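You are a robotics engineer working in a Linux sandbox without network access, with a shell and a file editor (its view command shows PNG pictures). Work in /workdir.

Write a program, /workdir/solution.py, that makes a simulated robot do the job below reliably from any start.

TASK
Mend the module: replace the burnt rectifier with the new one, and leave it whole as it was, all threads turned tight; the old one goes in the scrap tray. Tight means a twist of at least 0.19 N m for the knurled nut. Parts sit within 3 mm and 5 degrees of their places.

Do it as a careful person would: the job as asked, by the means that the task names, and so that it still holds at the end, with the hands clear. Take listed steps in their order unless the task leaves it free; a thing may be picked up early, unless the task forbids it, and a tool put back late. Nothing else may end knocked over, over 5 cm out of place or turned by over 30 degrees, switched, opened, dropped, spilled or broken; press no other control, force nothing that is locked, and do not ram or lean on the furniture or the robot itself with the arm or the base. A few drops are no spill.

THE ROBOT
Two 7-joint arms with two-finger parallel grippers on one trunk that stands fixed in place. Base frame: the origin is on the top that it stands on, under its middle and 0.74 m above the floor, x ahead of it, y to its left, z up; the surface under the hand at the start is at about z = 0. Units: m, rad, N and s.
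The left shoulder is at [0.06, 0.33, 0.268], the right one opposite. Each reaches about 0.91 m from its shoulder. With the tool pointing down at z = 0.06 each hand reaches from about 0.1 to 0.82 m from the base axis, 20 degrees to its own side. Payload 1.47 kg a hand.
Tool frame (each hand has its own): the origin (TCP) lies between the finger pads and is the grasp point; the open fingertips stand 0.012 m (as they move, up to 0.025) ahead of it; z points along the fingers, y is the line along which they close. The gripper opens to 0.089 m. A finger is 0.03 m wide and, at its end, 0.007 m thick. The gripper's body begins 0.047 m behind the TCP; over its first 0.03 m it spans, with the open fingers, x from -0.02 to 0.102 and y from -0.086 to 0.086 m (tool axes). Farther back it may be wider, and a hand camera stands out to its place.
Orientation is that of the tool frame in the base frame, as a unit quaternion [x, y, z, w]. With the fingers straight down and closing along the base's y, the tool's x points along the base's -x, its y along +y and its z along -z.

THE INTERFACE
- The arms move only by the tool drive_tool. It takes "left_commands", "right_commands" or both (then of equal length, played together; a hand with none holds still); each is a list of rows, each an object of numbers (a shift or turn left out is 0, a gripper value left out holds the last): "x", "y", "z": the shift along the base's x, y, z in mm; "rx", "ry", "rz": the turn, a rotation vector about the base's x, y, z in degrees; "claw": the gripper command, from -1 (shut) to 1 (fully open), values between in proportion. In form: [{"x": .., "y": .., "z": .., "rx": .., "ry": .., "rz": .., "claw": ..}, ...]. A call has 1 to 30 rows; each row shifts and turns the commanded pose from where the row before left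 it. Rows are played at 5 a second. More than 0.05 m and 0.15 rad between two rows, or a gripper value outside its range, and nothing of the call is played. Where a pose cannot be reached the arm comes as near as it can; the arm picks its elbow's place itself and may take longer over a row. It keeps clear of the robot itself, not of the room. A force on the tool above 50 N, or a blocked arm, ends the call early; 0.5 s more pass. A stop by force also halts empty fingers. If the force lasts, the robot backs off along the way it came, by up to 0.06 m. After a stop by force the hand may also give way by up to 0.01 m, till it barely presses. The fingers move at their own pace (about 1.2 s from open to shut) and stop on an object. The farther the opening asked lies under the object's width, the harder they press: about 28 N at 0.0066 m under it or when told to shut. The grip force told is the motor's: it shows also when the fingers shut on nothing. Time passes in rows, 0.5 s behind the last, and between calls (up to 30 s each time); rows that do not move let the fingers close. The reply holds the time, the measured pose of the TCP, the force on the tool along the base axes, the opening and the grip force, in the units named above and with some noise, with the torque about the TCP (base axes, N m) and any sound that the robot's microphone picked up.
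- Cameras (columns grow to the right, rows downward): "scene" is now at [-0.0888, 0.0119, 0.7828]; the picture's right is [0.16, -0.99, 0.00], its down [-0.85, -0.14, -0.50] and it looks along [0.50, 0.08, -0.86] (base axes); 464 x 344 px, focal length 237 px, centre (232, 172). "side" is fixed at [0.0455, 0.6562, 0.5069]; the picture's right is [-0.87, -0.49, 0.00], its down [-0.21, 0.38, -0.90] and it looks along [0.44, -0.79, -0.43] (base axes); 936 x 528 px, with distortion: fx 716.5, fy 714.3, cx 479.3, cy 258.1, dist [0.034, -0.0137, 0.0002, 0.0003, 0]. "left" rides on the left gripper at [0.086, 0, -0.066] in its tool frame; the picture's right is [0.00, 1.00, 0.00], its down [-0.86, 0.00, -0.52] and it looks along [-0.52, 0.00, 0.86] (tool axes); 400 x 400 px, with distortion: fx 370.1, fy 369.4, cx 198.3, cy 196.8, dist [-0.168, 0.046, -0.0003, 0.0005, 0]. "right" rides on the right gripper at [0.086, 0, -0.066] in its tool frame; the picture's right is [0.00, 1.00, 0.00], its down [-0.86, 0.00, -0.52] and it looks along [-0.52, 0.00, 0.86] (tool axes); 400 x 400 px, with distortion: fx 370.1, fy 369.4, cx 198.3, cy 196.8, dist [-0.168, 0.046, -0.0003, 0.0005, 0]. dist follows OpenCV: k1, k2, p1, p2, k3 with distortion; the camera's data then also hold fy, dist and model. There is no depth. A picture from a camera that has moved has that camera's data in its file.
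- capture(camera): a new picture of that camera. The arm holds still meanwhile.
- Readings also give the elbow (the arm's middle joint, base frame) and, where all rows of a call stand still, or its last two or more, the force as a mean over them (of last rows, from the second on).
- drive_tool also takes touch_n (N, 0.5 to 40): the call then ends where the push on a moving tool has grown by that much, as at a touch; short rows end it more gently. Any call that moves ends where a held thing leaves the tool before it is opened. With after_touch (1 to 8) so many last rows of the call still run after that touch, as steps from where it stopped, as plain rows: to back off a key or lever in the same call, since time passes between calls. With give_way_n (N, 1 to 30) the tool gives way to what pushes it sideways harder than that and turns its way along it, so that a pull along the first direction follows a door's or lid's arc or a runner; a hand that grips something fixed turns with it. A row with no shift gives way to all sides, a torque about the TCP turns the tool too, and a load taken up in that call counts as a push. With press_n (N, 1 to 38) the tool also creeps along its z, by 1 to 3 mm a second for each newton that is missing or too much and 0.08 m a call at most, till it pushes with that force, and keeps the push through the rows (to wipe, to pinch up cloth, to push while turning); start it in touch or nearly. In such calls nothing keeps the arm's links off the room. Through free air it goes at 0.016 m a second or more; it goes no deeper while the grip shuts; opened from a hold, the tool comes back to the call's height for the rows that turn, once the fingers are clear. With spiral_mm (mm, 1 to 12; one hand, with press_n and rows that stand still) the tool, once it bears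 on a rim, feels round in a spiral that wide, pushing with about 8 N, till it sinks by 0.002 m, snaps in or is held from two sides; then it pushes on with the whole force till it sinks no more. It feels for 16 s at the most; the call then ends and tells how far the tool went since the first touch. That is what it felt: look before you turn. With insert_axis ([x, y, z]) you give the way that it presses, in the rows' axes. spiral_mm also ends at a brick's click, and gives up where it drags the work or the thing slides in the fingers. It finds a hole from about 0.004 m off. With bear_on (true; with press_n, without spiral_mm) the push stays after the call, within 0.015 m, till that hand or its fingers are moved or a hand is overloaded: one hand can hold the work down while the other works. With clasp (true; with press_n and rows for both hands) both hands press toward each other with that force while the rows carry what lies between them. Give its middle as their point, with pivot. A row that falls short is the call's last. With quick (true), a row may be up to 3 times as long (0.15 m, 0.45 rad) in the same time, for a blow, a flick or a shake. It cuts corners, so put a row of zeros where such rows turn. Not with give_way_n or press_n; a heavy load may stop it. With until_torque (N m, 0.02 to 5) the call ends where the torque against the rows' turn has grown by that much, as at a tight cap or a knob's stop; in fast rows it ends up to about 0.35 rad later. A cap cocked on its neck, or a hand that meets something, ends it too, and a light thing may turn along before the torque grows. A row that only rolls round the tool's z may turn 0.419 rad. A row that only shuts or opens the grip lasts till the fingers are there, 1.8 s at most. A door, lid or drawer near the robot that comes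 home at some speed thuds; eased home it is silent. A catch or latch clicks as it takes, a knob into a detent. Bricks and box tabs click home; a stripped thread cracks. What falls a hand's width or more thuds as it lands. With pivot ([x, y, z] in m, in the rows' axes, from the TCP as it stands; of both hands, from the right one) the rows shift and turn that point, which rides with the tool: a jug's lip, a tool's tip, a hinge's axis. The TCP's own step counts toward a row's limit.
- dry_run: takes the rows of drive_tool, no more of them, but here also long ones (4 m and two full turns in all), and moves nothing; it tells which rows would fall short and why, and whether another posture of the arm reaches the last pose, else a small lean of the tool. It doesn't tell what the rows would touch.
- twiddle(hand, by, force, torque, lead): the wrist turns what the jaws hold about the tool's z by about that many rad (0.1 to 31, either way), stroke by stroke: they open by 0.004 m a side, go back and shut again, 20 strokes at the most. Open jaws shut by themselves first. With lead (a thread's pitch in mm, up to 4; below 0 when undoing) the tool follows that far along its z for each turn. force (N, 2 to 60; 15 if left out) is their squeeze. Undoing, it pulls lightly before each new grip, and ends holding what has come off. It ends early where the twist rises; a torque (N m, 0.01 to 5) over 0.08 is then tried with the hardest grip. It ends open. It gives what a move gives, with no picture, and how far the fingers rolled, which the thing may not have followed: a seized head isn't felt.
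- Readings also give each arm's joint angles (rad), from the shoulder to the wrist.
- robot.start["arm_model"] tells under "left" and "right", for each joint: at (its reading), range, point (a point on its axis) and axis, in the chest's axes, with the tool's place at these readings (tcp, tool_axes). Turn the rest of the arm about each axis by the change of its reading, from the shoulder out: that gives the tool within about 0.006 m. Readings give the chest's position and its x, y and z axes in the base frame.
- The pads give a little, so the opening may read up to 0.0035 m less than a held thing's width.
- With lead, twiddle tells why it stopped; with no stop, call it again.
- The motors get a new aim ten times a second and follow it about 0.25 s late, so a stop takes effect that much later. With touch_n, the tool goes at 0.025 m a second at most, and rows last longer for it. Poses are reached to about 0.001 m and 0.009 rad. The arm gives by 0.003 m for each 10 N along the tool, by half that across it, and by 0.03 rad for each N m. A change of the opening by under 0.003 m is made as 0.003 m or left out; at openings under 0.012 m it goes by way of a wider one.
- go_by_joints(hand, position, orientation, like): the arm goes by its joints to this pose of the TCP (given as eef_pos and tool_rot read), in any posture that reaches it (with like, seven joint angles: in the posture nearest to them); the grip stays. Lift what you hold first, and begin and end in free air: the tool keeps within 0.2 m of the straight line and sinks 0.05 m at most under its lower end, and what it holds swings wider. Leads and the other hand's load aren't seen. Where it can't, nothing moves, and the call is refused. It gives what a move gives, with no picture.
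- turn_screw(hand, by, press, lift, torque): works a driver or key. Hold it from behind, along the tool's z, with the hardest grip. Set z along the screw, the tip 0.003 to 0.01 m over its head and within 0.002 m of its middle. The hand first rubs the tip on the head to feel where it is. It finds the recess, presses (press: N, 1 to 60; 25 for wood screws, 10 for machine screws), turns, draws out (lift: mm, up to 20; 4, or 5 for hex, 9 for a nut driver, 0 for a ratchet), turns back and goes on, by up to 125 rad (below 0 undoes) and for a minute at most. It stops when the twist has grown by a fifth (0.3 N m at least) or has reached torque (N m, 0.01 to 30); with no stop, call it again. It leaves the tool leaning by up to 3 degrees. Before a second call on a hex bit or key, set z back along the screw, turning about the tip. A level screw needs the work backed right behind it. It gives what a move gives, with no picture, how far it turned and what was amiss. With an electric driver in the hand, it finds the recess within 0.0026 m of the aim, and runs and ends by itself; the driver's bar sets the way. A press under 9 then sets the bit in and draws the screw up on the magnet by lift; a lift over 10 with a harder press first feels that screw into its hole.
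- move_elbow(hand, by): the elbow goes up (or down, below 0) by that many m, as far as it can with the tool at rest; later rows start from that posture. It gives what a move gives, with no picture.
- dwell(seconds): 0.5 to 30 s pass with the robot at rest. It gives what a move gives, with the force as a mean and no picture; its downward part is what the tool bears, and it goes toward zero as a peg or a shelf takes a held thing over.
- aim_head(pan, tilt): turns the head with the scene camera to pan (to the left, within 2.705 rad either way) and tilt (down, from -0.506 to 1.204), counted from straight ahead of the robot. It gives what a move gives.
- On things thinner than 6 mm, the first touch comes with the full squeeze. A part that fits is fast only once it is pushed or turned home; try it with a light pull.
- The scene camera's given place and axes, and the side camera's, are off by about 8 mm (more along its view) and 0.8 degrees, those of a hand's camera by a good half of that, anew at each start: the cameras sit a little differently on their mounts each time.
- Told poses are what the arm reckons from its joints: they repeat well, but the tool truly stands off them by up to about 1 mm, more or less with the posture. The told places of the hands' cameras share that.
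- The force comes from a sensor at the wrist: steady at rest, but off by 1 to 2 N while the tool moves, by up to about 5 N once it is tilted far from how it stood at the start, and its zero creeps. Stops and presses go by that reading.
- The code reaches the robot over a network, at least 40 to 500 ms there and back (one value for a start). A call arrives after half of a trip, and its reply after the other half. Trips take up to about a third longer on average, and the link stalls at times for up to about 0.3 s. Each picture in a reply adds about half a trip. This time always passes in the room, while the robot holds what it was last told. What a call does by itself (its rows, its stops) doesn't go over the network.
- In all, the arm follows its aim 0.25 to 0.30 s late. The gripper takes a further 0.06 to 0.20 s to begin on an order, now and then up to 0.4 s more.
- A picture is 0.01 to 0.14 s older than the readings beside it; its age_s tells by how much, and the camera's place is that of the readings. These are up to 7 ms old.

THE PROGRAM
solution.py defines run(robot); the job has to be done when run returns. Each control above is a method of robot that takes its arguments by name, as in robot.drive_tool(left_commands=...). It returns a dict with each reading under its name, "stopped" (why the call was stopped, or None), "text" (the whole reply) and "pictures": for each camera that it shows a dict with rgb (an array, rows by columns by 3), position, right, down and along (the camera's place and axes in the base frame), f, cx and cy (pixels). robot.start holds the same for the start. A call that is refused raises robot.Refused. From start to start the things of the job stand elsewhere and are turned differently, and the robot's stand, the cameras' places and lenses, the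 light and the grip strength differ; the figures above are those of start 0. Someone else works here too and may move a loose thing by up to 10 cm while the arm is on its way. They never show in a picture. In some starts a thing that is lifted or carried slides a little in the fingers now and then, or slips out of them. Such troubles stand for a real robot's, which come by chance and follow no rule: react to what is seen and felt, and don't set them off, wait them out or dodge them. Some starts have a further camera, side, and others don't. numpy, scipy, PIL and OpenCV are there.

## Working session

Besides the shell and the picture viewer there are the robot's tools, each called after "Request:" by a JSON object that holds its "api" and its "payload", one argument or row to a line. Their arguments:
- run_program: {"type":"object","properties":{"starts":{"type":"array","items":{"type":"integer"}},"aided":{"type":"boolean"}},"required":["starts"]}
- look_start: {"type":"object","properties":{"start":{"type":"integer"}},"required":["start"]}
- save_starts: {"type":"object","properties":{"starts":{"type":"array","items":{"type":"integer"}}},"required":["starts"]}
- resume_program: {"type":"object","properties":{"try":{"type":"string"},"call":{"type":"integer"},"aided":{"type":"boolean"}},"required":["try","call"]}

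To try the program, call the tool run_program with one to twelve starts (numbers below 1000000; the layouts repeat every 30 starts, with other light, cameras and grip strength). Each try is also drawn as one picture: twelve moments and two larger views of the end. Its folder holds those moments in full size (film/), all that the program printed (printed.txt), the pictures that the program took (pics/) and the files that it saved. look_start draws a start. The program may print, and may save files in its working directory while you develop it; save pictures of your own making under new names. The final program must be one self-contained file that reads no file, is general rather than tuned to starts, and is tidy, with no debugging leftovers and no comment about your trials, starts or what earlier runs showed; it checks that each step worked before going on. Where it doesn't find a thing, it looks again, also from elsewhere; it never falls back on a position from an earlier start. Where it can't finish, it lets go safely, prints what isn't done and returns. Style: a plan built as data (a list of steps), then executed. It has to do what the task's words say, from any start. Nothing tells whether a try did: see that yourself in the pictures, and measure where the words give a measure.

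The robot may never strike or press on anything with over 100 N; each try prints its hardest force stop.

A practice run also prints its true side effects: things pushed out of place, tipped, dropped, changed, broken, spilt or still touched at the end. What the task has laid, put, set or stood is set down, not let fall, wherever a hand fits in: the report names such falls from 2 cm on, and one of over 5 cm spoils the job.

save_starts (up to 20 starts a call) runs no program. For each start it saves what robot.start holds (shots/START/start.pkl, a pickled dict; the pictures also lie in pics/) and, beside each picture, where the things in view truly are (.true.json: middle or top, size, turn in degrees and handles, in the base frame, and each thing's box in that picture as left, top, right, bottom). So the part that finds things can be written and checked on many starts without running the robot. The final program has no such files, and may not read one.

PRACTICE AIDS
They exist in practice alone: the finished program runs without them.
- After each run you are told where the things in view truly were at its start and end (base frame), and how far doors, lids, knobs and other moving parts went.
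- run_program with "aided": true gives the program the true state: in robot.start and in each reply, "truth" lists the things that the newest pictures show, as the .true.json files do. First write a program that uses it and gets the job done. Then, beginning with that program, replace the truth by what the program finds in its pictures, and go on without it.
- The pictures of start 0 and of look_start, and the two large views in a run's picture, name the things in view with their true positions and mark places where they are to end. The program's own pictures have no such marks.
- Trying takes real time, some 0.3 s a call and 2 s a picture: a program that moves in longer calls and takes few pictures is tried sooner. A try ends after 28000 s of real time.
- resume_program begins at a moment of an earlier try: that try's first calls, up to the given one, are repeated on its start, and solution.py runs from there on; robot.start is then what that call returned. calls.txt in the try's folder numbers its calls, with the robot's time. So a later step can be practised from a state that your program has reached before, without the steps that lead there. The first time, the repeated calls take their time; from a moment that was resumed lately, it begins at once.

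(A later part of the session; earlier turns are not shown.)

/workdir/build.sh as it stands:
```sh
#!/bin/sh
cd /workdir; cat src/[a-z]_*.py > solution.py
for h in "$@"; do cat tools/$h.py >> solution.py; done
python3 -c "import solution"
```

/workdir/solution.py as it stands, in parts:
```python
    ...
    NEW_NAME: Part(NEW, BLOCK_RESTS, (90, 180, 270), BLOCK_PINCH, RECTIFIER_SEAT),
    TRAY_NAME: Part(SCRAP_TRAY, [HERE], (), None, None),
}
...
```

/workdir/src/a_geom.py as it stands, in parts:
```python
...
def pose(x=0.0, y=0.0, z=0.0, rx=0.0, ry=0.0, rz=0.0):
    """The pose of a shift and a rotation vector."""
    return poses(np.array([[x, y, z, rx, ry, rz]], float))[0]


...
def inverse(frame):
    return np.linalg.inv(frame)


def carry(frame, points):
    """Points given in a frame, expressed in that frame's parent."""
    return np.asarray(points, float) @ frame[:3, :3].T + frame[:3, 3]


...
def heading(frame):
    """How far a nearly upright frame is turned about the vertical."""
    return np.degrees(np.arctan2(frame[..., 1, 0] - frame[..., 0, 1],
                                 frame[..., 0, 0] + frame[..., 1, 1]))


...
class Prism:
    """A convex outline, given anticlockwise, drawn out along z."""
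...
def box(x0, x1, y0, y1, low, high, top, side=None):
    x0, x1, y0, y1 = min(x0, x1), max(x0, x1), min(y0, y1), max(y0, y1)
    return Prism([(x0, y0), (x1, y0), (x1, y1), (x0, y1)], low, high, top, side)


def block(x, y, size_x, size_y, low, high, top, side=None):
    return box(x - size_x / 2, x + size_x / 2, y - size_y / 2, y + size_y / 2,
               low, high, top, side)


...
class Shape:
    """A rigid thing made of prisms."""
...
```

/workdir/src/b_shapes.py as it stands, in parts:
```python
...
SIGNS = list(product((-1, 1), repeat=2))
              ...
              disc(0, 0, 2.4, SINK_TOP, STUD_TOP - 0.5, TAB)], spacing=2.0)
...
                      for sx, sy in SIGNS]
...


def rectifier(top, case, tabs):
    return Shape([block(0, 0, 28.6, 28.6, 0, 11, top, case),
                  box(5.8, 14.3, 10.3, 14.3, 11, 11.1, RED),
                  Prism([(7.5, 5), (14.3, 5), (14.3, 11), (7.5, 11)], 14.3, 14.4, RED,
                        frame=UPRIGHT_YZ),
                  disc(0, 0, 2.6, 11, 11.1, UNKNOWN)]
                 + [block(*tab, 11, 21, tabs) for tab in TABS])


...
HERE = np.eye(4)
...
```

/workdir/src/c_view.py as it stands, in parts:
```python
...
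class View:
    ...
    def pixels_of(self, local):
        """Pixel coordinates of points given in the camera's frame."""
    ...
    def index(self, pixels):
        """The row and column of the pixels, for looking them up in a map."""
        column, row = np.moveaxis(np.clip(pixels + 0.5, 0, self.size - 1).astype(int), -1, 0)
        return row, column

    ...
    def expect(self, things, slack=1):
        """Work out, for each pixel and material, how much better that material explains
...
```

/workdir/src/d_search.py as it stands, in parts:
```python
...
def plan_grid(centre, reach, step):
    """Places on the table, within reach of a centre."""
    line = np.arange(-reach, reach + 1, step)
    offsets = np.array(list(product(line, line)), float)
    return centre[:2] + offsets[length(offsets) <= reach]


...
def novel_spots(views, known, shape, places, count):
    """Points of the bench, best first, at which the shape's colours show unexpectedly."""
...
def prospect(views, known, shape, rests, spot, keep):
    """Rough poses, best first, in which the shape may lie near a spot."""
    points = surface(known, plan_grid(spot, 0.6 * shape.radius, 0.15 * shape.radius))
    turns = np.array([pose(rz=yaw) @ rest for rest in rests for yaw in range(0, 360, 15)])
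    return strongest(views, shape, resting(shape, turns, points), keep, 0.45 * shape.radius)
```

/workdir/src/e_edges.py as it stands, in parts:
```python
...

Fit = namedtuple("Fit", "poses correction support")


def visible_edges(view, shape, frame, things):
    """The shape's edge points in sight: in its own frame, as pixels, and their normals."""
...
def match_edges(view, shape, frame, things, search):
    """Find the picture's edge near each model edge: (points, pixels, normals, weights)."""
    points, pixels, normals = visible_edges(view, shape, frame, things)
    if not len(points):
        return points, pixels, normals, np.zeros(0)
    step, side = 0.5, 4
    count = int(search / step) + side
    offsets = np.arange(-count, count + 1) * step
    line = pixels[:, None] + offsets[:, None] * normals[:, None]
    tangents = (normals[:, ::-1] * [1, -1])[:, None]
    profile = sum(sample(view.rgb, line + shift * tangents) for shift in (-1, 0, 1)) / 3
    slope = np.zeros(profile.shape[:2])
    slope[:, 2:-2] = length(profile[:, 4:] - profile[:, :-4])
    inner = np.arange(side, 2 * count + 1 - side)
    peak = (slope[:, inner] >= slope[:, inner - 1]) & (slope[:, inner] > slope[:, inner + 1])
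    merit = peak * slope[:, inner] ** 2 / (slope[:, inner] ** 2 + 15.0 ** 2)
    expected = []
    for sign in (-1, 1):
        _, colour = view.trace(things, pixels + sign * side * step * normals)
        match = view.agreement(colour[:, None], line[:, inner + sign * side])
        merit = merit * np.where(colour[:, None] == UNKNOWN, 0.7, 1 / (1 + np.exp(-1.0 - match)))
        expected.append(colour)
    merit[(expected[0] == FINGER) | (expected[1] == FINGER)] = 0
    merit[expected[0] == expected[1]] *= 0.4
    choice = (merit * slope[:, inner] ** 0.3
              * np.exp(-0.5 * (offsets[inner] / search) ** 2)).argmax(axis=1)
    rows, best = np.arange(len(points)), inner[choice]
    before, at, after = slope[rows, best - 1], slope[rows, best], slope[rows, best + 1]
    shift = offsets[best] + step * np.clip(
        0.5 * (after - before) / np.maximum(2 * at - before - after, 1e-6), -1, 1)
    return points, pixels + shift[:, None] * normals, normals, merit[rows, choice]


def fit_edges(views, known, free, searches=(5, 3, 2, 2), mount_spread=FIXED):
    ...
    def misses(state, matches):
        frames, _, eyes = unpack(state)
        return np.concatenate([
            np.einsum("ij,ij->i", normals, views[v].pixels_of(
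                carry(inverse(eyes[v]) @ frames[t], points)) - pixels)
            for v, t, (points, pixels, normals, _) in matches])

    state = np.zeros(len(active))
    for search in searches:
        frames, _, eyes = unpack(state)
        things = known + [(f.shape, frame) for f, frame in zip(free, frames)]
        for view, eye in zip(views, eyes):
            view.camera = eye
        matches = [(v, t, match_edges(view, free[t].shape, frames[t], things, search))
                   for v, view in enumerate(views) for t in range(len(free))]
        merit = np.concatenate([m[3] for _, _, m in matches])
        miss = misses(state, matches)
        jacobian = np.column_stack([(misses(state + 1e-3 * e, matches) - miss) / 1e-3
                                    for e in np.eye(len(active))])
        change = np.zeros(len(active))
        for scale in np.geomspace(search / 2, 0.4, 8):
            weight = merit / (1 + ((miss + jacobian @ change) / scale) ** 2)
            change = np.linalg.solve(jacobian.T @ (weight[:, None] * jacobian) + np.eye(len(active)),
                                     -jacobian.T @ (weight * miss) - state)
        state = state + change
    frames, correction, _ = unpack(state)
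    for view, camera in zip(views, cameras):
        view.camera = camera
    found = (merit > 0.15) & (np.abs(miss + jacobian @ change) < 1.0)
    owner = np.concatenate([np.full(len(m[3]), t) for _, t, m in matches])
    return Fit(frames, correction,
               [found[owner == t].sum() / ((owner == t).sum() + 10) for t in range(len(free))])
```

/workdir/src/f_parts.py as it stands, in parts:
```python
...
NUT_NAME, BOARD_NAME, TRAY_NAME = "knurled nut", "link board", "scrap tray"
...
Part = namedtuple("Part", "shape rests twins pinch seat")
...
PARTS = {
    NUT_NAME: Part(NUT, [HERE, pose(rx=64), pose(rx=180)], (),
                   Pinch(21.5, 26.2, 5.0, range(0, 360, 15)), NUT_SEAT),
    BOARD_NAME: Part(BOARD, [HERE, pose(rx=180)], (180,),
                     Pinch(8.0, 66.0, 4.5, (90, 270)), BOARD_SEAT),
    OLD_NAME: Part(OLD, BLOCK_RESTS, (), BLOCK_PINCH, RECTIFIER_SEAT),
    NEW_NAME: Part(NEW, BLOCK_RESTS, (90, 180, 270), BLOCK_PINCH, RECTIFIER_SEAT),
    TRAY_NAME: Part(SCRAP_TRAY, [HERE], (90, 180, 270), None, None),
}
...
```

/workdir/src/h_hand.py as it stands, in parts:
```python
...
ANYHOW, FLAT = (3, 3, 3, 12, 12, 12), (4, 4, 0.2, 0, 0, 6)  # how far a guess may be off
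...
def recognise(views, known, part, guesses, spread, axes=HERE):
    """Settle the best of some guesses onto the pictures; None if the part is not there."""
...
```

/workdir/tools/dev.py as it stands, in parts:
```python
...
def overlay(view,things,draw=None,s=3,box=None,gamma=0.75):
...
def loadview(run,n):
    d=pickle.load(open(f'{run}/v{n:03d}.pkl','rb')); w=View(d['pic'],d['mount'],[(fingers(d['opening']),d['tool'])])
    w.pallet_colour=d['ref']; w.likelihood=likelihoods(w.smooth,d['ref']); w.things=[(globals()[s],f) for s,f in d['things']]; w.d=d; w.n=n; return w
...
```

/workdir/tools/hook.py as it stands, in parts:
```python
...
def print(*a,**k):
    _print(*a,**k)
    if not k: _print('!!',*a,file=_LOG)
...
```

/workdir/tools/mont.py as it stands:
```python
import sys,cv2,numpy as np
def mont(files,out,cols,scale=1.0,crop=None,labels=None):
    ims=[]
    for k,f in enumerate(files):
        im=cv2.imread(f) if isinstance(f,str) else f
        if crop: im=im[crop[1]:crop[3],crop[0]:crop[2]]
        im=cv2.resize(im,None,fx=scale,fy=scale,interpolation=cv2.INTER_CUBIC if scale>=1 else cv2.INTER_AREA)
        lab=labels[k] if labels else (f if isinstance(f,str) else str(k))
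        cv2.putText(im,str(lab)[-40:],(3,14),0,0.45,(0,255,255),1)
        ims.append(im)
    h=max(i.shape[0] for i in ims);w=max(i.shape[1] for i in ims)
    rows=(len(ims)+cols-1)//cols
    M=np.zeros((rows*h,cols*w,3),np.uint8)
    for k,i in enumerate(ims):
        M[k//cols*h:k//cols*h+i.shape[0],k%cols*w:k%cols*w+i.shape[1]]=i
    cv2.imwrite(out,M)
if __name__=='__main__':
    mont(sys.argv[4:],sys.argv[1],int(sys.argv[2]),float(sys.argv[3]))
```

```bash
cd /workdir && cat tools/hook.py tools/dev.py tools/showrec.py; ls runs/011_start0 | head -60; head -c 3000 runs/011_start0/log.txt
```

```text
# ---- development hooks
import pickle as _pk, time as _time
_LOG=open('log.txt','w',buffering=1); _N=[0]; _TRUTH={}; _JOB=[None]
def _log(*a): print(*a,file=_LOG)
def _p(f): return '(%.1f %.1f %.1f y%.1f t%.1f)'%(*f[:3,3],heading(f),tilt(f))
def _truth(reply):
    for t in reply.get('truth') or []:
        if 'centre' in t: _TRUTH[t['name']]=t
_NAMES={id(p.shape):n for n,p in PARTS.items()}
def _wrap(cls,name,after):
    old=getattr(cls,name) if cls else globals()[name]
    def new(*a,**k):
        r=old(*a,**k); after(r,*a,**k); return r
    if cls: setattr(cls,name,new)
    else: globals()[name]=new
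def _after_rec(r,views,known,part,guesses,spread,axes=None):
    n=_NAMES[id(part.shape)]; t=_TRUTH.get(n)
    if r is None: _log('   rec',n,None); return
    e='' if t is None else 'err %s yaw %.0f tilt %d'%(np.round(carry(r.pose,[0,0,t['size'][2]*500])-1000*np.array(t['centre']),1),wrapped(heading(r.pose)-t['yaw']),t['tilt'])
    _log('   rec',n,[v.n for v in views],_p(r.pose),'q%.2f s%.2f l%.0f'%(r.quality,r.support,r.lead),e,'' if axes is None else 'inhand'+_p(DOWN@inverse(axes)@r.pose))
    _pk.dump(dict(name=n,views=[v.n for v in views],known=[(_SH[id(s)],f) for s,f in known],guesses=guesses,spread=spread,axes=axes,result=tuple(r),truth=t),open('rec%03d_%d.pkl'%(views[-1].n,len(guesses)),'wb'))
_SH={id(v):k for k,v in list(globals().items()) if isinstance(v,Shape)}
_wrap(None,'recognise',_after_rec)
def _after_look(v,hand):
    v.n=_N[0]; _N[0]+=1
    _pk.dump(dict(pic=_LAST[0],mount=hand.mount,tool=hand.arm.tool,opening=hand.arm.opening,ref=v.pallet_colour,things=[(_SH[id(s)],f) for s,f in hand.things()],truth=dict(_TRUTH)),open('v%03d.pkl'%v.n,'wb'))
_wrap(Hand,'look',_after_look)
_wrap(Job,'choose',lambda r,j,n,g:_log(' choose',n,g,None if r is None else 'grip '+_p(r.grip@DOWN)+' open %.0f target '%r.opening+_p(r.target)))
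_wrap(Job,'measure_module',lambda r,j:_log(' module',r,_p(j.bench.sink),'mount',np.round(j.hand.mount[:3,3],1)))
_wrap(Bench,'shift_module',lambda r,b,s:_log('   sink',_p(b.sink)))
_LAST=[None]; _CALLS=[0]
class _Robot:
    def __init__(s,r): s.r=r; s.start=r.start; s.Refused=r.Refused
    def __getattr__(s,n):
        f=getattr(s.r,n)
        def g(**k):
            r=f(**k); _truth(r); _CALLS[0]+=1
            if n=='capture': _LAST[0]=list(r['pictures'].values())[0]
            elif n=='dry_run':
                if 'every row' not in r['text']: _log('   dry',r['text'][:150].replace('\n',' '))
            elif n!='aim_head' and (r['stopped'] or len(k)>1):
                _log('  #%d'%_CALLS[0],n,{a:b for a,b in k.items() if 'commands' not in a and a not in('hand','insert_axis')},'t%.0f'%r['clock'],np.round(1000*np.array(r['right_eef_pos']),1),'F',r['right_force'],'w%.1f'%(1000*r['right_gripper_width']),r.get('fingers rolled',''),(r['stopped'] or '')[:70])
            if 'heard' in r.get('text',''): _log('   HEARD',r['text'][r['text'].index('heard'):][:40].split('\n')[0])
            if 'right_elbow' in r: _ELB.append(r['right_elbow'])
            return r
        return g
_ELB=[]
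_carry_out=carry_out
def carry_out(job,step):
    _log('==',step.words,'call',_CALLS[0],'cpu %.0f'%_time.process_time()); return _carry_out(job,step)
_print=print
def print(*a,**k):
    _print(*a,**k)
    if not k: _print('!!',*a,file=_LOG)
_run=run
def run(robot):
    _truth(robot.start)
    try: _run(_Robot(robot))
    finally: _log('elbow',np.min(_ELB,0),np.max(_ELB,0),'pics',_N[0],'calls',_CALLS[0])
import glob,pickle,sys,os,time,json
import numpy as np, cv2
sys.path.insert(0,'/workdir/tools')
from mont import mont
def source(pat='[a-z]_*.py'): return ''.join(open(f).read() for f in sorted(glob.glob('/workdir/src/'+pat)))
exec(compile(source(),'src','exec'),globals())
def overlay(view,things,draw=None,s=3,box=None,gamma=0.75):
    im=(255*(view.rgb[:,:,::-1]/255.)**gamma).astype(np.uint8)
    im=cv2.resize(im,None,fx=s,fy=s,interpolation=cv2.INTER_CUBIC)
    o=view.camera[:3,3]
    for sh,fr in (draw if draw is not None else things):
        e=sh.edges; P=carry(fr,e.points); d=unit(P-o)
        fa=np.einsum('ij,ij->i',e.normals_a@fr[:3,:3].T,d)<0; fb=np.einsum('ij,ij->i',e.normals_b@fr[:3,:3].T,d)<0
        k=np.where(e.smooth,fa!=fb,fa|fb)
        dep,_=cast(things,o,d); k&=dep>length(P-o)-0.5
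        for u,v in view.project(P[k]):
            if 0<=u<view.size[0] and 0<=v<view.size[1]: cv2.circle(im,(int((u+.5)*s*16-8),int((v+.5)*s*16-8)),14,(0,255,255),-1,cv2.LINE_AA,4)
    if box is not None: im=im[max(0,int(box[1]*s)):int(box[3]*s),max(0,int(box[0]*s)):int(box[2]*s)]
    return im
def backproject(view,px,frame,z):
    r=view.rays(np.array(px,float).reshape(-1,2))@frame[:3,:3]; o=carry(inverse(frame),view.camera[:3,3])
    return np.round(o+r*((z-o[2])/r[:,2])[:,None],1)
def load_pic(path):
    p=json.load(open(path.replace('.png','.json'))); p['rgb']=cv2.imread(path)[:,:,::-1]; return p
def dataset(n):
    C=pickle.load(open('/workdir/view/calib.pkl','rb'))[str(n)]; d=pickle.load(open('/workdir/'+C['file'],'rb'))
    views={}
    for v in d['views']:
        w=View(v['pic'],C['corr'],[(fingers(v['opening']),v['tool'])]); w.tool=v['tool']; views[v['tag']]=w
    S=C['poses'][1]
    things=[(TABLE,np.eye(4)),(SLAB,S),(LEAFLET,S),(SCRAP_TRAY,S@pose(-165,40)),(OLD,C['poses'][0]@pose(z=38))]+list(zip((SINK,NEST,BOARD,NUT),C['poses']))
    return d,views,things,S
def loadview(run,n):
    d=pickle.load(open(f'{run}/v{n:03d}.pkl','rb')); w=View(d['pic'],d['mount'],[(fingers(d['opening']),d['tool'])])
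    w.pallet_colour=d['ref']; w.likelihood=likelihoods(w.smooth,d['ref']); w.things=[(globals()[s],f) for s,f in d['things']]; w.d=d; w.n=n; return w
PAL=np.array([[140,170,170],[60,110,40],[200,200,200],[255,180,180],[30,30,30],[20,50,110],[0,0,255],[0,255,0],[0,200,255],[160,40,0],[230,230,255],[90,90,200],[90,70,70]],np.uint8)
def classes(w):
    m=PAL[w.likelihood.argmax(2)]; m[w.likelihood.max(2)<=STRAY]=(255,0,255); return m
# showrec.py run rec-file-prefixes... : overlay of recognitions
exec(open('/workdir/tools/dev.py').read())
run=glob.glob('runs/'+sys.argv[1])[0]; ims=[]; lab=[]
for a in sys.argv[2:]:
    if a[0]=='v':
        w=loadview(run,int(a[1:])); ims.append(overlay(w,w.things+w.hand,w.things[3:],s=1.5)); lab.append(a); continue
    for f in sorted(glob.glob(f'{run}/rec{int(a):03d}_*.pkl'))[:1]:
        r=pickle.load(open(f,'rb')); sh=PARTS[r['name']].shape; P=r['result'][0]; known=[(globals()[s],f) for s,f in r['known']]
        for n in r['views']:
            w=loadview(run,n); c=w.project(carry(P,sh.centre)[None])[0]; h=max(60,1.3*sh.radius*370/length(carry(P,sh.centre)-w.camera[:3,3])); s=200/h
            box=(c[0]-h,c[1]-h,c[0]+h,c[1]+h)
            ims.append(overlay(w,known+w.hand+[(sh,P)],[(sh,P)],s=s,box=box)); lab.append(f"{n} {r['name']} q%.2f s%.2f"%r['result'][1:3])
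            if os.environ.get('CL'):
                m=cv2.resize(classes(w),None,fx=s,fy=s,interpolation=0); ims.append(m[max(0,int(box[1]*s)):int(box[3]*s),max(0,int(box[0]*s)):int(box[2]*s)]); lab.append('')
mont(ims,'view/a.png',min(len(ims),4 if ims[0].shape[0]<500 else 3),1,labels=lab)
calls.txt
film
film.png
log.txt
pics
printed.txt
rec009_5.pkl
rec010_5.pkl
rec014_5.pkl
rec015_5.pkl
rec017_5.pkl
rec018_5.pkl
rec023_5.pkl
rec024_5.pkl
rec028_5.pkl
rec029_5.pkl
rec031_5.pkl
rec032_5.pkl
rec037_5.pkl
rec038_5.pkl
rec042_5.pkl
rec043_5.pkl
rec045_5.pkl
rec046_5.pkl
rec051_5.pkl
rec052_5.pkl
rec054_5.pkl
rec055_5.pkl
rec059_5.pkl
rec060_5.pkl
rec062_5.pkl
rec063_5.pkl
rec067_5.pkl
rec068_5.pkl
rec071_5.pkl
rec072_5.pkl
rec076_5.pkl
rec077_5.pkl
rec079_5.pkl
rec080_5.pkl
rec085_5.pkl
rec086_5.pkl
rec088_5.pkl
rec089_5.pkl
rec093_5.pkl
rec094_5.pkl
rec096_5.pkl
rec097_5.pkl
rec102_5.pkl
rec103_5.pkl
rec107_5.pkl
rec108_5.pkl
rec110_5.pkl
rec111_5.pkl
rec115_5.pkl
rec116_5.pkl
rec119_5.pkl
rec120_5.pkl
rec124_5.pkl
rec125_5.pkl
== move the left arm out of the way call 0 cpu 0
== find the module call 1 cpu 0
 module True (313.0 -20.4 14.9 y-90.4 t0.0) mount [ 0.   3.8 -7.4]
== find the scrap tray call 18 cpu 7
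   rec scrap tray [8, 9] (350.8 136.8 15.6 y179.5 t0.0) q2.15 s0.10 linf err [-2.2 -8.2  0.6] yaw -90 tilt 0 
   rec scrap tray [8, 9, 10] (346.0 149.6 15.6 y-90.5 t0.0) q2.08 s0.09 linf err [-7.   4.6  0.6] yaw -1 tilt 0 
   rec scrap tray [13, 14] (351.0 153.5 16.0 y-0.7 t0.0) q2.16 s0.12 linf err [-2.   8.5  1. ] yaw 89 tilt 0 
   rec scrap tray [13, 14, 15] (346.0 138.0 15.7 y-90.4 t0.0) q2.00 s0.10 linf err [-7.  -7.   0.7] yaw -0 tilt 0 
   rec scrap tray [16, 17] (346.4 150.6 15.9 y-90.6 t0.0) q2.18 s0.17 linf err [-6.6  5.6  0.9] yaw -1 tilt 0 
   rec scrap tray [16, 17, 18] (345.9 150.2 15.3 y-90.6 t0.0) q2.07 s0.12 linf err [-7.1  5.2  0.3] yaw -1 tilt 0 
   rec scrap tray [22, 23] (349.2 137.7 15.4 y-90.8 t0.0) q2.19 s0.10 linf err [-3.8 -7.3  0.4] yaw -1 tilt 0 
   rec scrap tray [22, 23, 24] (345.7 141.6 15.6 y-90.4 t0.0) q2.09 s0.08 linf err [-7.3 -3.4  0.6] yaw -0 tilt 0 
   rec scrap tray [27, 28] (350.7 133.2 15.2 y-0.3 t0.0) q2.09 s0.14 linf err [ -2.3 -11.8   0.2] yaw 90 tilt 0 
   rec scrap tray [27, 28, 29] (353.1 146.1 15.6 y-90.7 t0.0) q2.03 s0.03 linf err [0.1 1.1 0.6] yaw -1 tilt 0 
   rec scrap tray [30, 31] (351.8 151.5 15.3 y89.6 t0.0) q1.98 s0.07 linf err [-1.2  6.5  0.3] yaw 180 tilt 0 
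   rec scrap tray [30, 31, 32] (351.7 151.7 15.6 y89.4 t0.0) q2.04 s0.09 linf err [-1.3  6.7  0.6] yaw 179 tilt 0 
!! find the scrap tray: the scrap tray is nowhere to be seen
   rec scrap tray [36, 37] (350.9 133.0 15.5 y179.8 t0.0) q2.08 s0.13 linf err [ -2.1 -12.    0.5] yaw -90 tilt 0 
   rec scrap tray [36, 37, 38] (353.5 137.6 15.4 y-90.3 t0.0) q2.09 s0.08 linf err [ 0.5 -7.4  0.4] yaw -0 tilt 0 
   rec scrap tray [41, 42] (350.6 153.5 15.5 y-0.7 t0.0) q2.05 s0.11 linf err [-2.4  8.5  0.5] yaw 89 tilt 0 
   rec scrap tray [41, 42, 43] (346.0 142.8 15.8 y-90.4 t0.0) q2.02 s0.07 linf err [-7.  -2.2  0.8] yaw -0 tilt 0 
   rec scrap tray [44, 45] (346.1 150.4 15.4 y89.3 t0.0) q2.19 s0.14 linf err [-6.9  5.4  0.4] yaw 179 tilt 0 
   rec scrap tray [44, 45, 46] (346.0 150.4 15.3 y-90.7 t0.0) q2.09 s0.11 linf err [-7.   5.4  0.3] yaw -1 tilt 0 
   rec scrap tray [50, 51] (345.9 148.7 15.7 y-90.5 t0.0) q2.07 s0.08 linf err [-7.1  3.7  0.7] yaw -1 tilt 0 
   rec scrap tray [50, 51, 52] (346.0 138.1 15.7 y-90.5 t0.0) q2.05 s0.11 linf err [-7.  -6.9  0.7] yaw -1 tilt 0 
   rec scrap tray [53, 54] (346.7 151.0 15.9 y89.3 t0.0) q2.23 s0.16 linf err [-6.3  6.   0.9] yaw 179 tilt 0 
   rec scrap tray [53, 54, 55] (351.4 155.8 15.5 y179.3 t0.0) q2.13 s0.12 linf err [-1.6 10.8  0.5] yaw -91 tilt 0 
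   rec scrap tray [58, 59] (346.1 146.4 15.7 y-90.6 t0.0) q2.03 s0.07 linf err [-6.9  1.4  0.7] yaw -1 tilt 0 
   rec scrap tray [58, 59, 60] (346.3 146.6 15.7 y-90.6 t0.0) q2.10 s0.08 linf err [-6.7  1.6  0.7] yaw -1 tilt 0 
   rec scrap tray [61, 62] (346.3 152.2 15.
```

```bash
cd /workdir && python3 - <<'E'
import re
s=open('src/b_shapes.py').read()
old=s[s.index('SCRAP_TRAY = Shape('):s.index('\n\n\ndef rectifier')]
new='''SCRAP_TRAY = Shape([block(0, 0, 92, 82, 0, 4, TRAY), box(-30, 30, 14, 30, 4, 4.1, PAD)]
                   + [Prism([(52, -38), (62, -42), (62, 42), (52, 38)], 26, 28, TRAY, frame=pose(rz=a))
                      for a in (0, 180)]
                   + [Prism([(47, -43), (57, -47), (57, 47), (47, 43)], 26, 28, TRAY, frame=pose(rz=a))
                      for a in (90, 270)]
                   + [Prism([(sx * x, sy * y) for x, y in
                             [(52, 38), (62, 42), (56, 51), (47, 57), (43, 47)][::sx * sy]], 26, 28, TRAY)
                      for sx, sy in SIGNS]
                   + [box(s * 45, s * 52, -44, 44, 4, 26, TRAY) for s in (-1, 1)]
                   + [box(-49, 49, s * 40, s * 47, 4, 26, TRAY) for s in (-1, 1)], spacing=4.0)'''
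open('src/b_shapes.py','w').write(s.replace(old,new))
s=open('src/f_parts.py').read()
s=s.replace("Part(SCRAP_TRAY, [HERE], (), None, None)","Part(SCRAP_TRAY, [HERE], (90, 180, 270), None, None)")
open('src/f_parts.py','w').write(s)
E
cat > tools/t9.py <<'E'
exec(open('/workdir/tools/dev.py').read())
run='runs/011_start0'; ims=[]
T=pose(352.8,145,15,rz=-90)
for vs in ([8,9],[13,14],[16,17]):
    V=[loadview(run,n) for n in vs]; known=V[0].things; part=PARTS[TRAY_NAME]
    for v in V: v.expect(known)
    t=time.time()
    spots=novel_spots(V,known,part.shape,plan_grid(T[:3,3]+[10,10,0],30,5),2)
    g=sum([prospect(V,known,part.shape,part.rests,s,5) for s in spots],[])
    r=recognise(V,known,part,g,FLAT)
    print(np.round(r.pose[:3,3],1),heading(r.pose),r[1:],time.time()-t)
    for v in V: ims.append(overlay(v,known+[(part.shape,r.pose)]+v.hand,[(part.shape,r.pose)],s=1.3))
mont(ims,'view/a.png',3,1)
E
python3 tools/t9.py
```

```text
[353.  144.9  15.4] -90.4769180324733 (np.float64(2.528005305262623), np.float64(0.26282853566958697), np.float64(21530.965525137683)) 1.9108564853668213
[352.5 144.6  15.2] -90.32672935756699 (np.float64(2.619318752787396), np.float64(0.2781954887218045), np.float64(22298.75135721767)) 1.2759652137756348
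[353.  145.2  15.3] -90.52147068875077 (np.float64(2.5663147008546208), np.float64(0.24688279301745636), np.float64(19244.93407037064)) 1.2848098278045654
```

View /workdir/view/a.png

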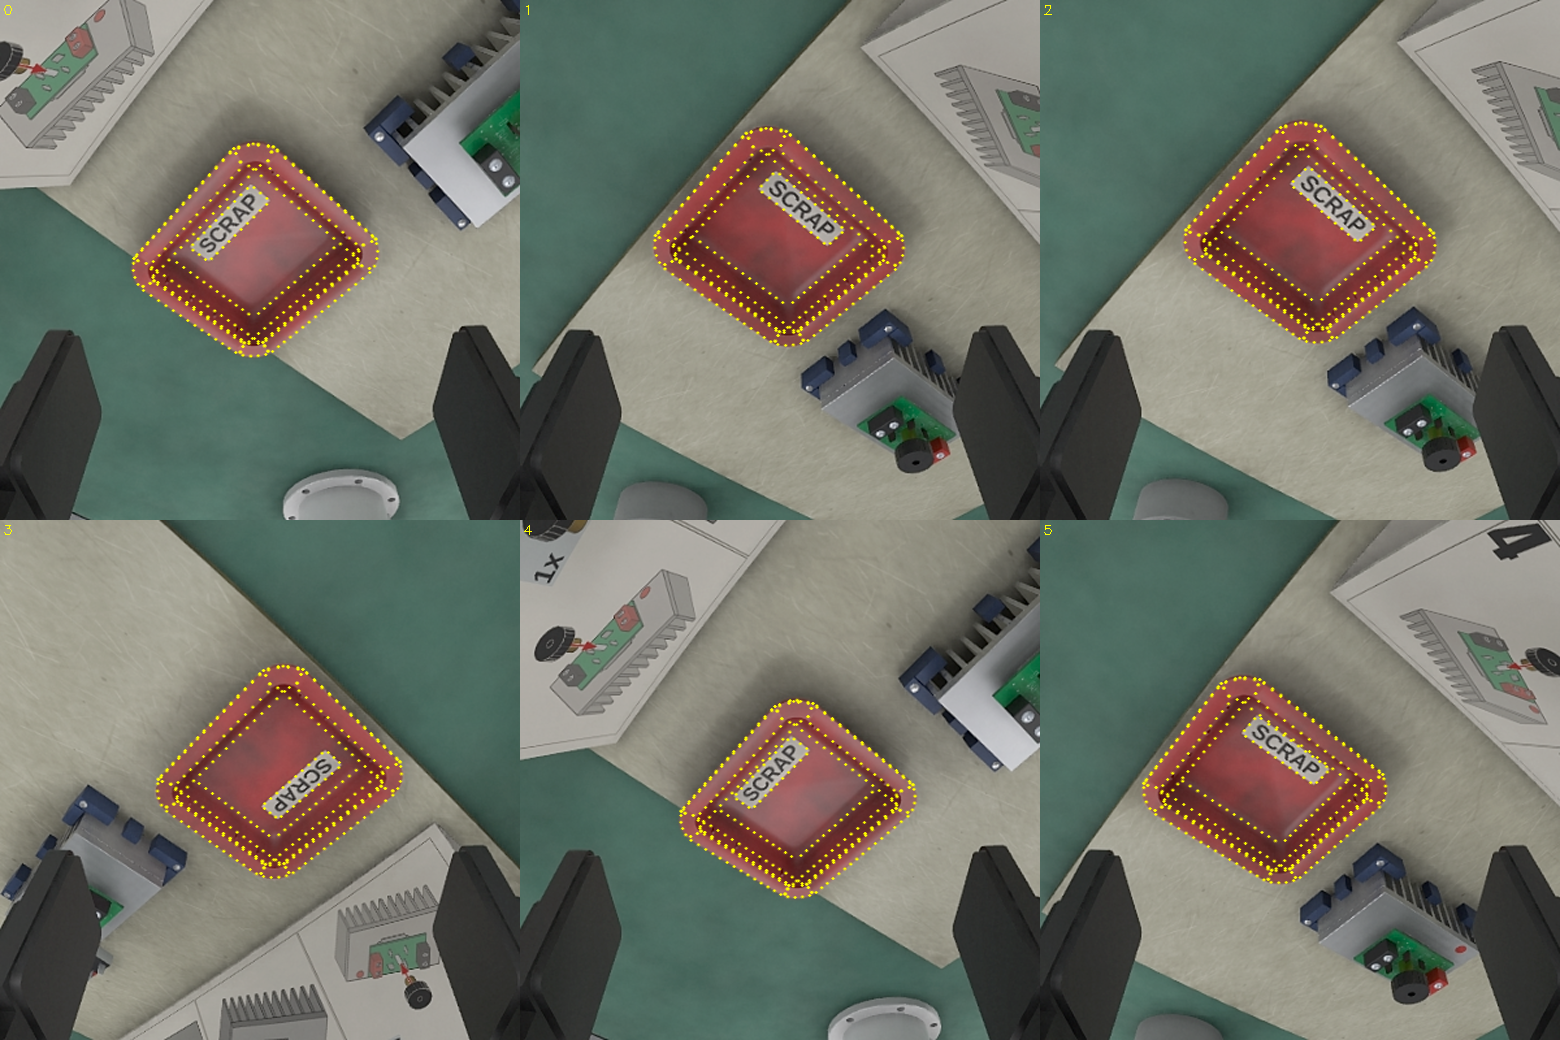

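```bash
cd /workdir && python3 - <<'E'
s=open('src/e_edges.py').read()
s=s.replace('''Fit = namedtuple("Fit", "poses correction support")
''','''Fit = namedtuple("Fit", "poses correction support")
# outline: whether a point parts two different materials, so that it ought to show.
Match = namedtuple("Match", "points pixels normals merit outline")
''')
s=s.replace('''    """Find the picture's edge near each model edge: (points, pixels, normals, weights)."""''','''    """Find the picture's edge near each of the model's edge points."""''')
s=s.replace("        return points, pixels, normals, np.zeros(0)\n","        return Match(points, pixels, normals, np.zeros(0), np.zeros(0, bool))\n")
s=s.replace('''    merit[(expected[0] == FINGER) | (expected[1] == FINGER)] = 0
    merit[expected[0] == expected[1]] *= 0.4
''','''    by_finger, alike = (expected[0] == FINGER) | (expected[1] == FINGER), expected[0] == expected[1]
    merit[by_finger] = 0
    merit[alike] *= 0.4
''')
s=s.replace("    return points, pixels + shift[:, None] * normals, normals, merit[rows, choice]\n","""    return Match(points, pixels + shift[:, None] * normals, normals, merit[rows, choice],
                 ~by_finger & ~alike)
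""")
s=s.replace('''            np.einsum("ij,ij->i", normals, views[v].pixels_of(
                carry(inverse(eyes[v]) @ frames[t], points)) - pixels)
            for v, t, (points, pixels, normals, _) in matches])''','''            np.einsum("ij,ij->i", match.normals, views[v].pixels_of(
                carry(inverse(eyes[v]) @ frames[t], match.points)) - match.pixels)
            for v, t, match in matches])''')
s=s.replace("merit = np.concatenate([m[3] for _, _, m in matches])","merit = np.concatenate([match.merit for _, _, match in matches])")
s=s.replace("owner = np.concatenate([np.full(len(m[3]), t) for _, t, m in matches])","owner = np.concatenate([np.where(match.outline, t, -1) for _, t, match in matches])")
open('src/e_edges.py','w').write(s)
E
python3 tools/t9.py; ./build.sh hook; rm -f log.txt
```

```text
[353.  144.9  15.4] -90.4769180324733 (np.float64(2.528005305262623), np.float64(0.6333333333333333), np.float64(21530.965525137683)) 1.957007884979248
[352.5 144.6  15.2] -90.32672935756699 (np.float64(2.619318752787396), np.float64(0.7233333333333334), np.float64(22298.75135721767)) 1.34867262840271
[353.  145.2  15.3] -90.52147068875077 (np.float64(2.5663147008546208), np.float64(0.5616883116883117), np.float64(19244.93407037064)) 1.439387321472168
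```

Request:
{"api": "run_program", "payload": {
  "starts": [0],
  "aided": true
}}

```text
start 0: the program ran to its end; ended at 759 s after 256 calls; force stops 0; side effects: none; picture: runs/012_start0/film.png
truly, at the start (base frame, m): new rectifier middle [0.369, -0.113, 0.026], turned -96.0 degrees; link board middle [0.313, -0.02, 0.071], turned -90.0 degrees; knurled nut middle [0.313, -0.02, 0.08], turned -90.0 degrees; burnt rectifier middle [0.313, -0.02, 0.063], turned -90.0 degrees; scrap tray top [0.353, 0.145, 0.019], turned -90.0 degrees; leaflet middle [0.564, -0.02, 0.148], turned -90.0 degrees; scrap tray middle [0.353, 0.145, 0.029], turned -90.0 degrees; heat sink middle [0.313, -0.02, 0.047], turned -90.0 degrees; rework pallet middle [0.393, -0.02, 0.016], turned -90.0 degrees
truly, at the end (base frame, m): new rectifier middle [0.313, -0.02, 0.063], turned -89.0 degrees; link board middle [0.312, -0.02, 0.071], turned -90.0 degrees; knurled nut middle [0.313, -0.02, 0.08], turned -50.0 degrees; burnt rectifier middle [0.353, 0.148, 0.03], turned -80.0 degrees; scrap tray top [0.353, 0.145, 0.019], turned -90.0 degrees; heat sink middle [0.313, -0.02, 0.047], turned -89.0 degrees; rework pallet middle [0.393, -0.02, 0.016], turned -90.0 degrees; leaflet middle [0.564, -0.02, 0.148], turned -90.0 degrees; blue plug middle [0.282, 0.685, 0.007], turned -90.0 degrees; scrap tray middle [0.353, 0.145, 0.029], turned -90.0 degrees
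set the link board aside: the link board did not sit in the fingers as it should
fit the new rectifier, red corner to red dot: the arm stopped: stopped in row 10 (right hand): the held thing left the tool; the commanded pose is now the measured one
  the new rectifier slipped out of the fingers
fit the new rectifier, red corner to red dot: the new rectifier had moved
fit the new rectifier, red corner to red dot: the arm stopped: stopped in row 6 (right hand): the held thing left the tool; the commanded pose is now the measured one
  the new rectifier slipped out of the fingers
fit the link board: the arm stopped: stopped in row 9 (right hand): the held thing left the tool; the commanded pose is now the measured one
fit the link board: the link board did not sit in the fingers as it should
The module is mended.
```

```bash
cd /workdir && cat runs/012_start0/log.txt
```

```text
== move the left arm out of the way call 0 cpu 0
== find the module call 1 cpu 0
 module True (313.0 -20.4 14.9 y-90.1 t0.0) mount [-0.5  3.8 -7.3]
== find the scrap tray call 18 cpu 8
   rec scrap tray [8, 9] (352.9 144.9 15.4 y-90.1 t0.0) q2.52 s0.57 l19019 err [-0.1 -0.1  0.4] yaw -0 tilt 0 
== find the new rectifier call 33 cpu 11
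   rec new rectifier [11, 12] (369.3 -113.4 14.9 y-95.9 t0.3) q2.63 s0.71 l2492 err [ 0.3 -0.4 -0.6] yaw 0 tilt 0 
== undo the nut call 42 cpu 14
   rec knurled nut [13] (312.7 -21.0 65.4 y-89.5 t0.8) q1.90 s0.33 linf err [-0.1 -1.1 -1.1] yaw 0 tilt 0 
  #47 drive_tool {'touch_n': 5} t69 [313.1 -20.8 106.1] F [0.1, 0.0, -0.3] w38.8  
  #48 twiddle {'by': -31, 'force': 30, 'lead': -0.8} t138 [312.3 -20.1 108.1] F [0.4, -0.4, 0.0] w38.8 -15.184 
  #49 twiddle {'by': -31, 'force': 30, 'lead': -0.8} t201 [312.3 -20.2 109.5] F [0.5, -0.1, -0.1] w38.4 -12.566 
  #50 twiddle {'by': -31, 'force': 30, 'lead': -0.8} t262 [311.8 -20.  115. ] F [0.3, 0.0, 0.0] w24.0 -12.566 it has come off its thread and is still held
== set the nut aside call 50 cpu 14
 choose knurled nut aside grip (-0.0 0.0 41.3 y-39.3 t0.0) open 26 target (296.6 -144.1 15.2 y-20.0 t0.0)
   rec knurled nut [14] (297.9 -144.7 50.9 y-19.8 t1.9) q2.17 s0.61 linf err [ 1.1 -1.1 -1.6] yaw 17 tilt 1 inhand(0.9 0.4 -40.7 y39.1 t2.0)
  #57 drive_tool {'touch_n': 4} t273 [ 295.2 -142.9   60.5] F [-0.2, -0.1, 0.0] w24.0  
  #58 drive_tool {'touch_n': 3} t275 [ 294.7 -142.3   54.1] F [0.0, -0.1, 0.6] w24.0  stopped in row 9 (right hand): the force on the tool changed by as muc
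   rec knurled nut [15] (295.7 -144.2 15.1 y-13.2 t0.3) q1.89 s0.72 linf err [-0.3 -0.2 -0.4] yaw 23 tilt 0 
== set the link board aside call 61 cpu 15
 choose link board aside grip (0.0 0.0 23.0 y-90.0 t0.0) open 80 target (207.5 -164.9 15.2 y-100.0 t0.0)
   rec link board [16] (313.2 -20.8 64.5 y-88.2 t2.9) q2.11 s0.66 l5242 err [ 0.2 -0.4  0.5] yaw 2 tilt 0 
  #68 drive_tool {'touch_n': 5} t290 [313.6 -18.6  87.1] F [-0.1, -0.4, -0.1] w80.0  
   rec link board [17] (210.7 -166.1 42.6 y-100.2 t23.2) q1.88 s0.16 l8459 err [ 0.9  0.3 -7. ] yaw 1 tilt 4 inhand(-2.7 -0.3 -29.4 y90.0 t23.2)
  #76 drive_tool {'touch_n': 4} t310 [ 207.5 -164.4   53.7] F [0.2, -0.3, -0.2] w66.8  
  #77 drive_tool {'touch_n': 4} t312 [ 207.6 -164.5   40.1] F [0.2, 0.0, -0.5] w66.8  stopped in row 9 (right hand): the force on the tool changed by as muc
!! set the link board aside: the link board did not sit in the fingers as it should
   rec link board [19, 20] (206.8 -164.7 15.4 y-100.5 t0.2) q2.57 s0.77 l8854 err [-0.2 -0.6  0.4] yaw -1 tilt 0 
== put the burnt rectifier in the scrap tray call 88 cpu 19
 choose burnt rectifier in the tray grip (-0.0 0.0 27.2 y0.0 t0.0) open 43 target (352.9 144.9 19.2 y-80.0 t0.0)
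   rec burnt rectifier [21] (312.9 -20.6 52.7 y-89.6 t1.0) q2.65 s0.82 linf err [-0.1 -0.4 -0.8] yaw -1 tilt 0 
  #94 drive_tool {'touch_n': 5} t334 [312.6 -19.   80.5] F [0.4, -0.7, 0.3] w42.8  
   rec burnt rectifier [22] (352.9 143.7 52.0 y-80.3 t0.7) q2.45 s0.61 linf err [-0.1 -1.2 -1.5] yaw -0 tilt 1 inhand(1.6 0.2 -29.0 y-0.1 t0.7)
   rec scrap tray [23] (352.8 145.4 15.2 y-90.1 t0.0) q1.99 s0.64 l29750 err [-0.2  0.4  0.2] yaw -0 tilt 0 
  #101 drive_tool {'touch_n': 4} t346 [352.7 147.1  53.2] F [0.3, 0.0, 0.2] w28.4  
  #102 drive_tool {'touch_n': 3} t348 [352.8 147.6  46.9] F [0.1, -0.7, 0.5] w28.4  stopped in row 9 (right hand): the force on the tool changed by as muc
   rec burnt rectifier [24] (352.8 147.1 19.1 y-80.4 t0.3) q2.32 s0.73 linf err [-0.2 -0.8 -0.4] yaw -0 tilt 0 
== fit the new rectifier, red corner to red dot call 105 cpu 21
 choose new rectifier fitted grip (-0.0 0.0 27.2 y0.0 t0.0) open 43 target (313.0 -20.4 52.9 y-90.1 t0.0)
   rec new rectifier [25] (369.2 -113.0 15.3 y-96.0 t0.0) q2.76 s0.79 l1904 err [ 0.2  0.  -0.2] yaw -0 tilt 0 
  #113 drive_tool {'touch_n': 5} t362 [ 369.6 -112.4   42.9] F [0.3, -0.2, 0.5] w42.4  
  #115 drive_tool {} t366 [ 369.6 -112.2  111.4] F [0.3, -0.4, 0.2] w0.0  stopped in row 10 (right hand): the held thing left the tool; the comm
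!! fit the new rectifier, red corner to red dot: the arm stopped: stopped in row 10 (right hand): the held thing left the tool; the commanded pose is now the measured one
!!   the new rectifier slipped out of the fingers
   rec new rectifier [27, 28] (370.0 -113.3 15.2 y-95.0 t0.4) q2.63 s0.71 l2549 err [-0.1 -0.3 -0.3] yaw 0 tilt 0 
 choose new rectifier fitted grip (-0.0 0.0 27.2 y0.0 t0.0) open 43 target (313.0 -20.4 52.9 y-90.1 t0.0)
   rec new rectifier [29] (364.3 -158.2 15.0 y173.6 t0.0) q-2.95 s0.00 l226 err [ 49.3 -47.2  -0.5] yaw -95 tilt 0 
   rec new rectifier [30, 31] (315.8 -111.1 15.5 y-91.7 t0.0) q2.45 s0.67 l1647 err [ 0.8 -0.1  0. ] yaw -1 tilt 0 
!! fit the new rectifier, red corner to red dot: the new rectifier had moved
 choose new rectifier fitted grip (-0.0 0.0 27.2 y0.0 t0.0) open 43 target (313.0 -20.4 52.9 y-90.1 t0.0)
   rec new rectifier [32] (315.6 -111.3 15.2 y-91.6 t0.0) q2.79 s0.86 l1814 err [ 0.6 -0.3 -0.3] yaw -1 tilt 0 
  #142 drive_tool {'touch_n': 5} t400 [ 315.6 -111.5   42.9] F [0.4, -0.1, -0.1] w42.8  
  #145 drive_tool {} t407 [312.7 -20.6 117.9] F [0.0, -0.3, -0.4] w0.0  stopped in row 6 (right hand): the held thing left the tool; the comma
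!! fit the new rectifier, red corner to red dot: the arm stopped: stopped in row 6 (right hand): the held thing left the tool; the commanded pose is now the measured one
!!   the new rectifier slipped out of the fingers
   rec new rectifier [35, 36] (312.7 -20.5 55.7 y-105.2 t0.2) q1.79 s0.76 l1249 err [-0.3 -0.5 -0.8] yaw -0 tilt 0 
 choose new rectifier fitted grip (-0.0 0.0 27.2 y0.0 t0.0) open 43 target (313.0 -20.4 52.9 y-90.1 t0.0)
   rec new rectifier [37] (312.6 -19.9 56.8 y-105.4 t1.2) q2.17 s0.84 l1744 err [-0.2  0.   0.3] yaw -0 tilt 0 
  #163 drive_tool {'touch_n': 5} t433 [312.3 -19.5  83.4] F [-0.3, -0.5, 0.1] w42.8  
   rec new rectifier [38] (312.4 -22.8 88.8 y-90.7 t1.4) q1.39 s0.56 l2965 err [ 0.4 -1.5 -1.7] yaw -1 tilt 1 inhand(2.3 0.2 -29.1 y-0.3 t1.2)
   sink (312.5 -21.9 14.9 y-90.1 t0.0)
  #172 drive_tool {'touch_n': 4} t448 [312.7 -20.7  81.1] F [0.1, -0.7, 0.6] w28.4  stopped in row 22 (right hand): the force on the tool changed by as mu
   rec new rectifier [39] (313.0 -21.4 52.1 y-90.0 t0.3) q2.06 s0.84 l1759 err [-0.1 -1.3 -1.4] yaw -0 tilt 0 
== fit the link board call 175 cpu 32
 choose link board fitted grip (0.0 0.0 23.0 y-90.0 t0.0) open 80 target (312.5 -21.9 63.9 y-90.0 t0.0)
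   rec link board [40] (206.6 -164.9 15.2 y-100.5 t0.0) q2.59 s0.87 l8211 err [-0.4 -0.9  0.2] yaw -1 tilt 0 
  #181 drive_tool {'touch_n': 5} t461 [ 206.4 -164.9   38.6] F [0.3, -0.3, -0.1] w80.0  
  #183 drive_tool {} t466 [ 206.6 -165.4  100.9] F [0.4, -0.5, -0.6] w40.8  stopped in row 9 (right hand): the held thing left the tool; the comma
!! fit the link board: the arm stopped: stopped in row 9 (right hand): the held thing left the tool; the commanded pose is now the measured one
 choose link board fitted grip (0.0 0.0 23.0 y-90.0 t0.0) open 66 target (312.5 -21.9 63.9 y-90.0 t0.0)
   rec link board [41] (295.4 -22.6 118.4 y-90.4 t19.6) q0.00 s0.00 l0 err [ 87.1 142.4 103. ] yaw 11 tilt 0 inhand(17.4 0.1 5.0 y89.8 t19.3)
  #188 drive_tool {'touch_n': 4} t479 [ 207.6 -165.7   58.8] F [0.5, -0.1, -0.1] w0.0  
  #189 drive_tool {'touch_n': 4} t482 [ 207.6 -165.5   41.8] F [0.7, 0.0, 0.4] w0.0  stopped in row 10 (right hand): the force on the tool changed by as mu
!! fit the link board: the link board did not sit in the fingers as it should
   rec link board [43, 44] (219.5 -167.1 15.0 y-80.0 t0.3) q2.57 s0.79 l10404 err [-0.5 -1.  -0. ] yaw 0 tilt 0 
 choose link board fitted grip (0.0 0.0 23.0 y-90.0 t0.0) open 80 target (312.5 -21.9 63.9 y-90.0 t0.0)
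   rec link board [45] (219.8 -166.8 15.1 y-80.1 t0.0) q2.62 s0.87 l8564 err [-0.2 -0.8  0.1] yaw -0 tilt 0 
  #206 drive_tool {'touch_n': 5} t505 [ 220.1 -166.9   38.4] F [0.5, 0.0, 0.3] w79.6  
   rec link board [46] (313.0 -23.2 91.3 y-90.0 t0.9) q2.16 s0.61 l17183 err [ 1.  -0.3  0.3] yaw -0 tilt 0 inhand(0.1 0.4 -23.5 y90.0 t0.7)
   sink (310.6 -20.7 14.9 y-89.9 t0.0)
  #215 drive_tool {'touch_n': 4} t520 [310.2 -19.1 102.6] F [0.3, -0.1, 0.7] w66.0  stopped in row 5 (right hand): the force on the tool changed by as muc
  #216 drive_tool {'press_n': 8, 'spiral_mm': 2} t526 [312.5 -20.8  97.6] F [-0.4, -0.1, 0.7] w66.0  stopped in row 5 (right hand): it sank and bears again, or is held fro
  #217 drive_tool {'press_n': 8, 'spiral_mm': 2} t543 [313.1 -20.5  87.7] F [2.9, 0.9, 6.7] w66.0  
   rec link board [47] (312.7 -21.2 64.1 y-91.3 t0.8) q2.18 s0.74 l6159 err [-0.4 -0.2  0.1] yaw -0 tilt 0 
== set the nut on the stud call 221 cpu 36
 choose knurled nut fitted grip (0.0 0.0 41.3 y-90.0 t0.0) open 40 target (310.6 -20.7 71.8 y0.1 t0.0)
   rec knurled nut [48] (295.9 -144.3 15.0 y-15.8 t0.3) q1.87 s0.71 linf err [-0.1 -0.3 -0.5] yaw 20 tilt 0 
  #228 drive_tool {'touch_n': 5} t558 [ 295.6 -144.5   56.1] F [0.1, -0.1, -0.1] w40.0  
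   rec knurled nut [49] (310.2 -19.6 91.5 y0.3 t1.6) q2.18 s0.67 linf err [ 0.   0.1 -0. ] yaw 23 tilt 0 inhand(-1.0 0.1 -41.2 y89.9 t1.1)
   sink (313.4 -21.4 14.9 y-90.1 t0.0)
  #234 drive_tool {'touch_n': 4} t569 [313.  -21.2 112.1] F [-1.8, -0.4, 3.1] w24.0  
   rec knurled nut [50] (313.7 -21.9 69.9 y2.8 t1.8) q1.90 s0.60 linf err [ 0.3 -1.6 -1.7] yaw 26 tilt 0 
== tighten the nut call 237 cpu 37
   rec knurled nut [51] (313.2 -21.7 70.3 y-5.9 t0.4) q2.10 s0.41 linf err [ 0.2 -1.6 -1.2] yaw 17 tilt 0 
  #241 drive_tool {'touch_n': 5} t580 [312.8 -22.1 111.8] F [0.2, -0.3, 0.1] w38.4  
  #242 twiddle {'by': 31, 'force': 20, 'lead': 0.8, 'torque': 0.3} t646 [313.2 -20.  108.6] F [0.1, -0.5, 0.1] w37.2 18.326 
  #243 twiddle {'by': 31, 'force': 20, 'lead': 0.8, 'torque': 0.3} t710 [313.5 -18.6 106.4] F [0.2, -0.5, -0.3] w36.4 15.708 
  #244 twiddle {'by': 31, 'force': 20, 'lead': 0.8, 'torque': 0.3} t746 [313.4 -18.6 105.3] F [0.1, -0.5, 0.0] w36.4 4.259 the twist at the wrist rose to the torque asked for
   rec knurled nut [52] (312.8 -21.5 63.5 y-4.9 t2.2) q1.99 s0.52 linf err [-0.4 -1.9 -3. ] yaw 45 tilt 0 
== look the work over call 247 cpu 38
   rec link board [54] (312.6 -20.8 64.2 y-90.8 t1.3) q1.92 s0.64 l9707 err [ 0.6 -1.   0.2] yaw -1 tilt 0 
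   rec burnt rectifier [56] (352.8 147.3 19.0 y-80.3 t0.3) q2.13 s0.66 linf err [-0.2 -0.6 -0.5] yaw -0 tilt 0 
== take the hand clear call 255 cpu 39
!! The module is mended.
elbow [-0.178 -0.438  0.436] [ 0.2301 -0.1799  0.5659] pics 57 calls 256
```

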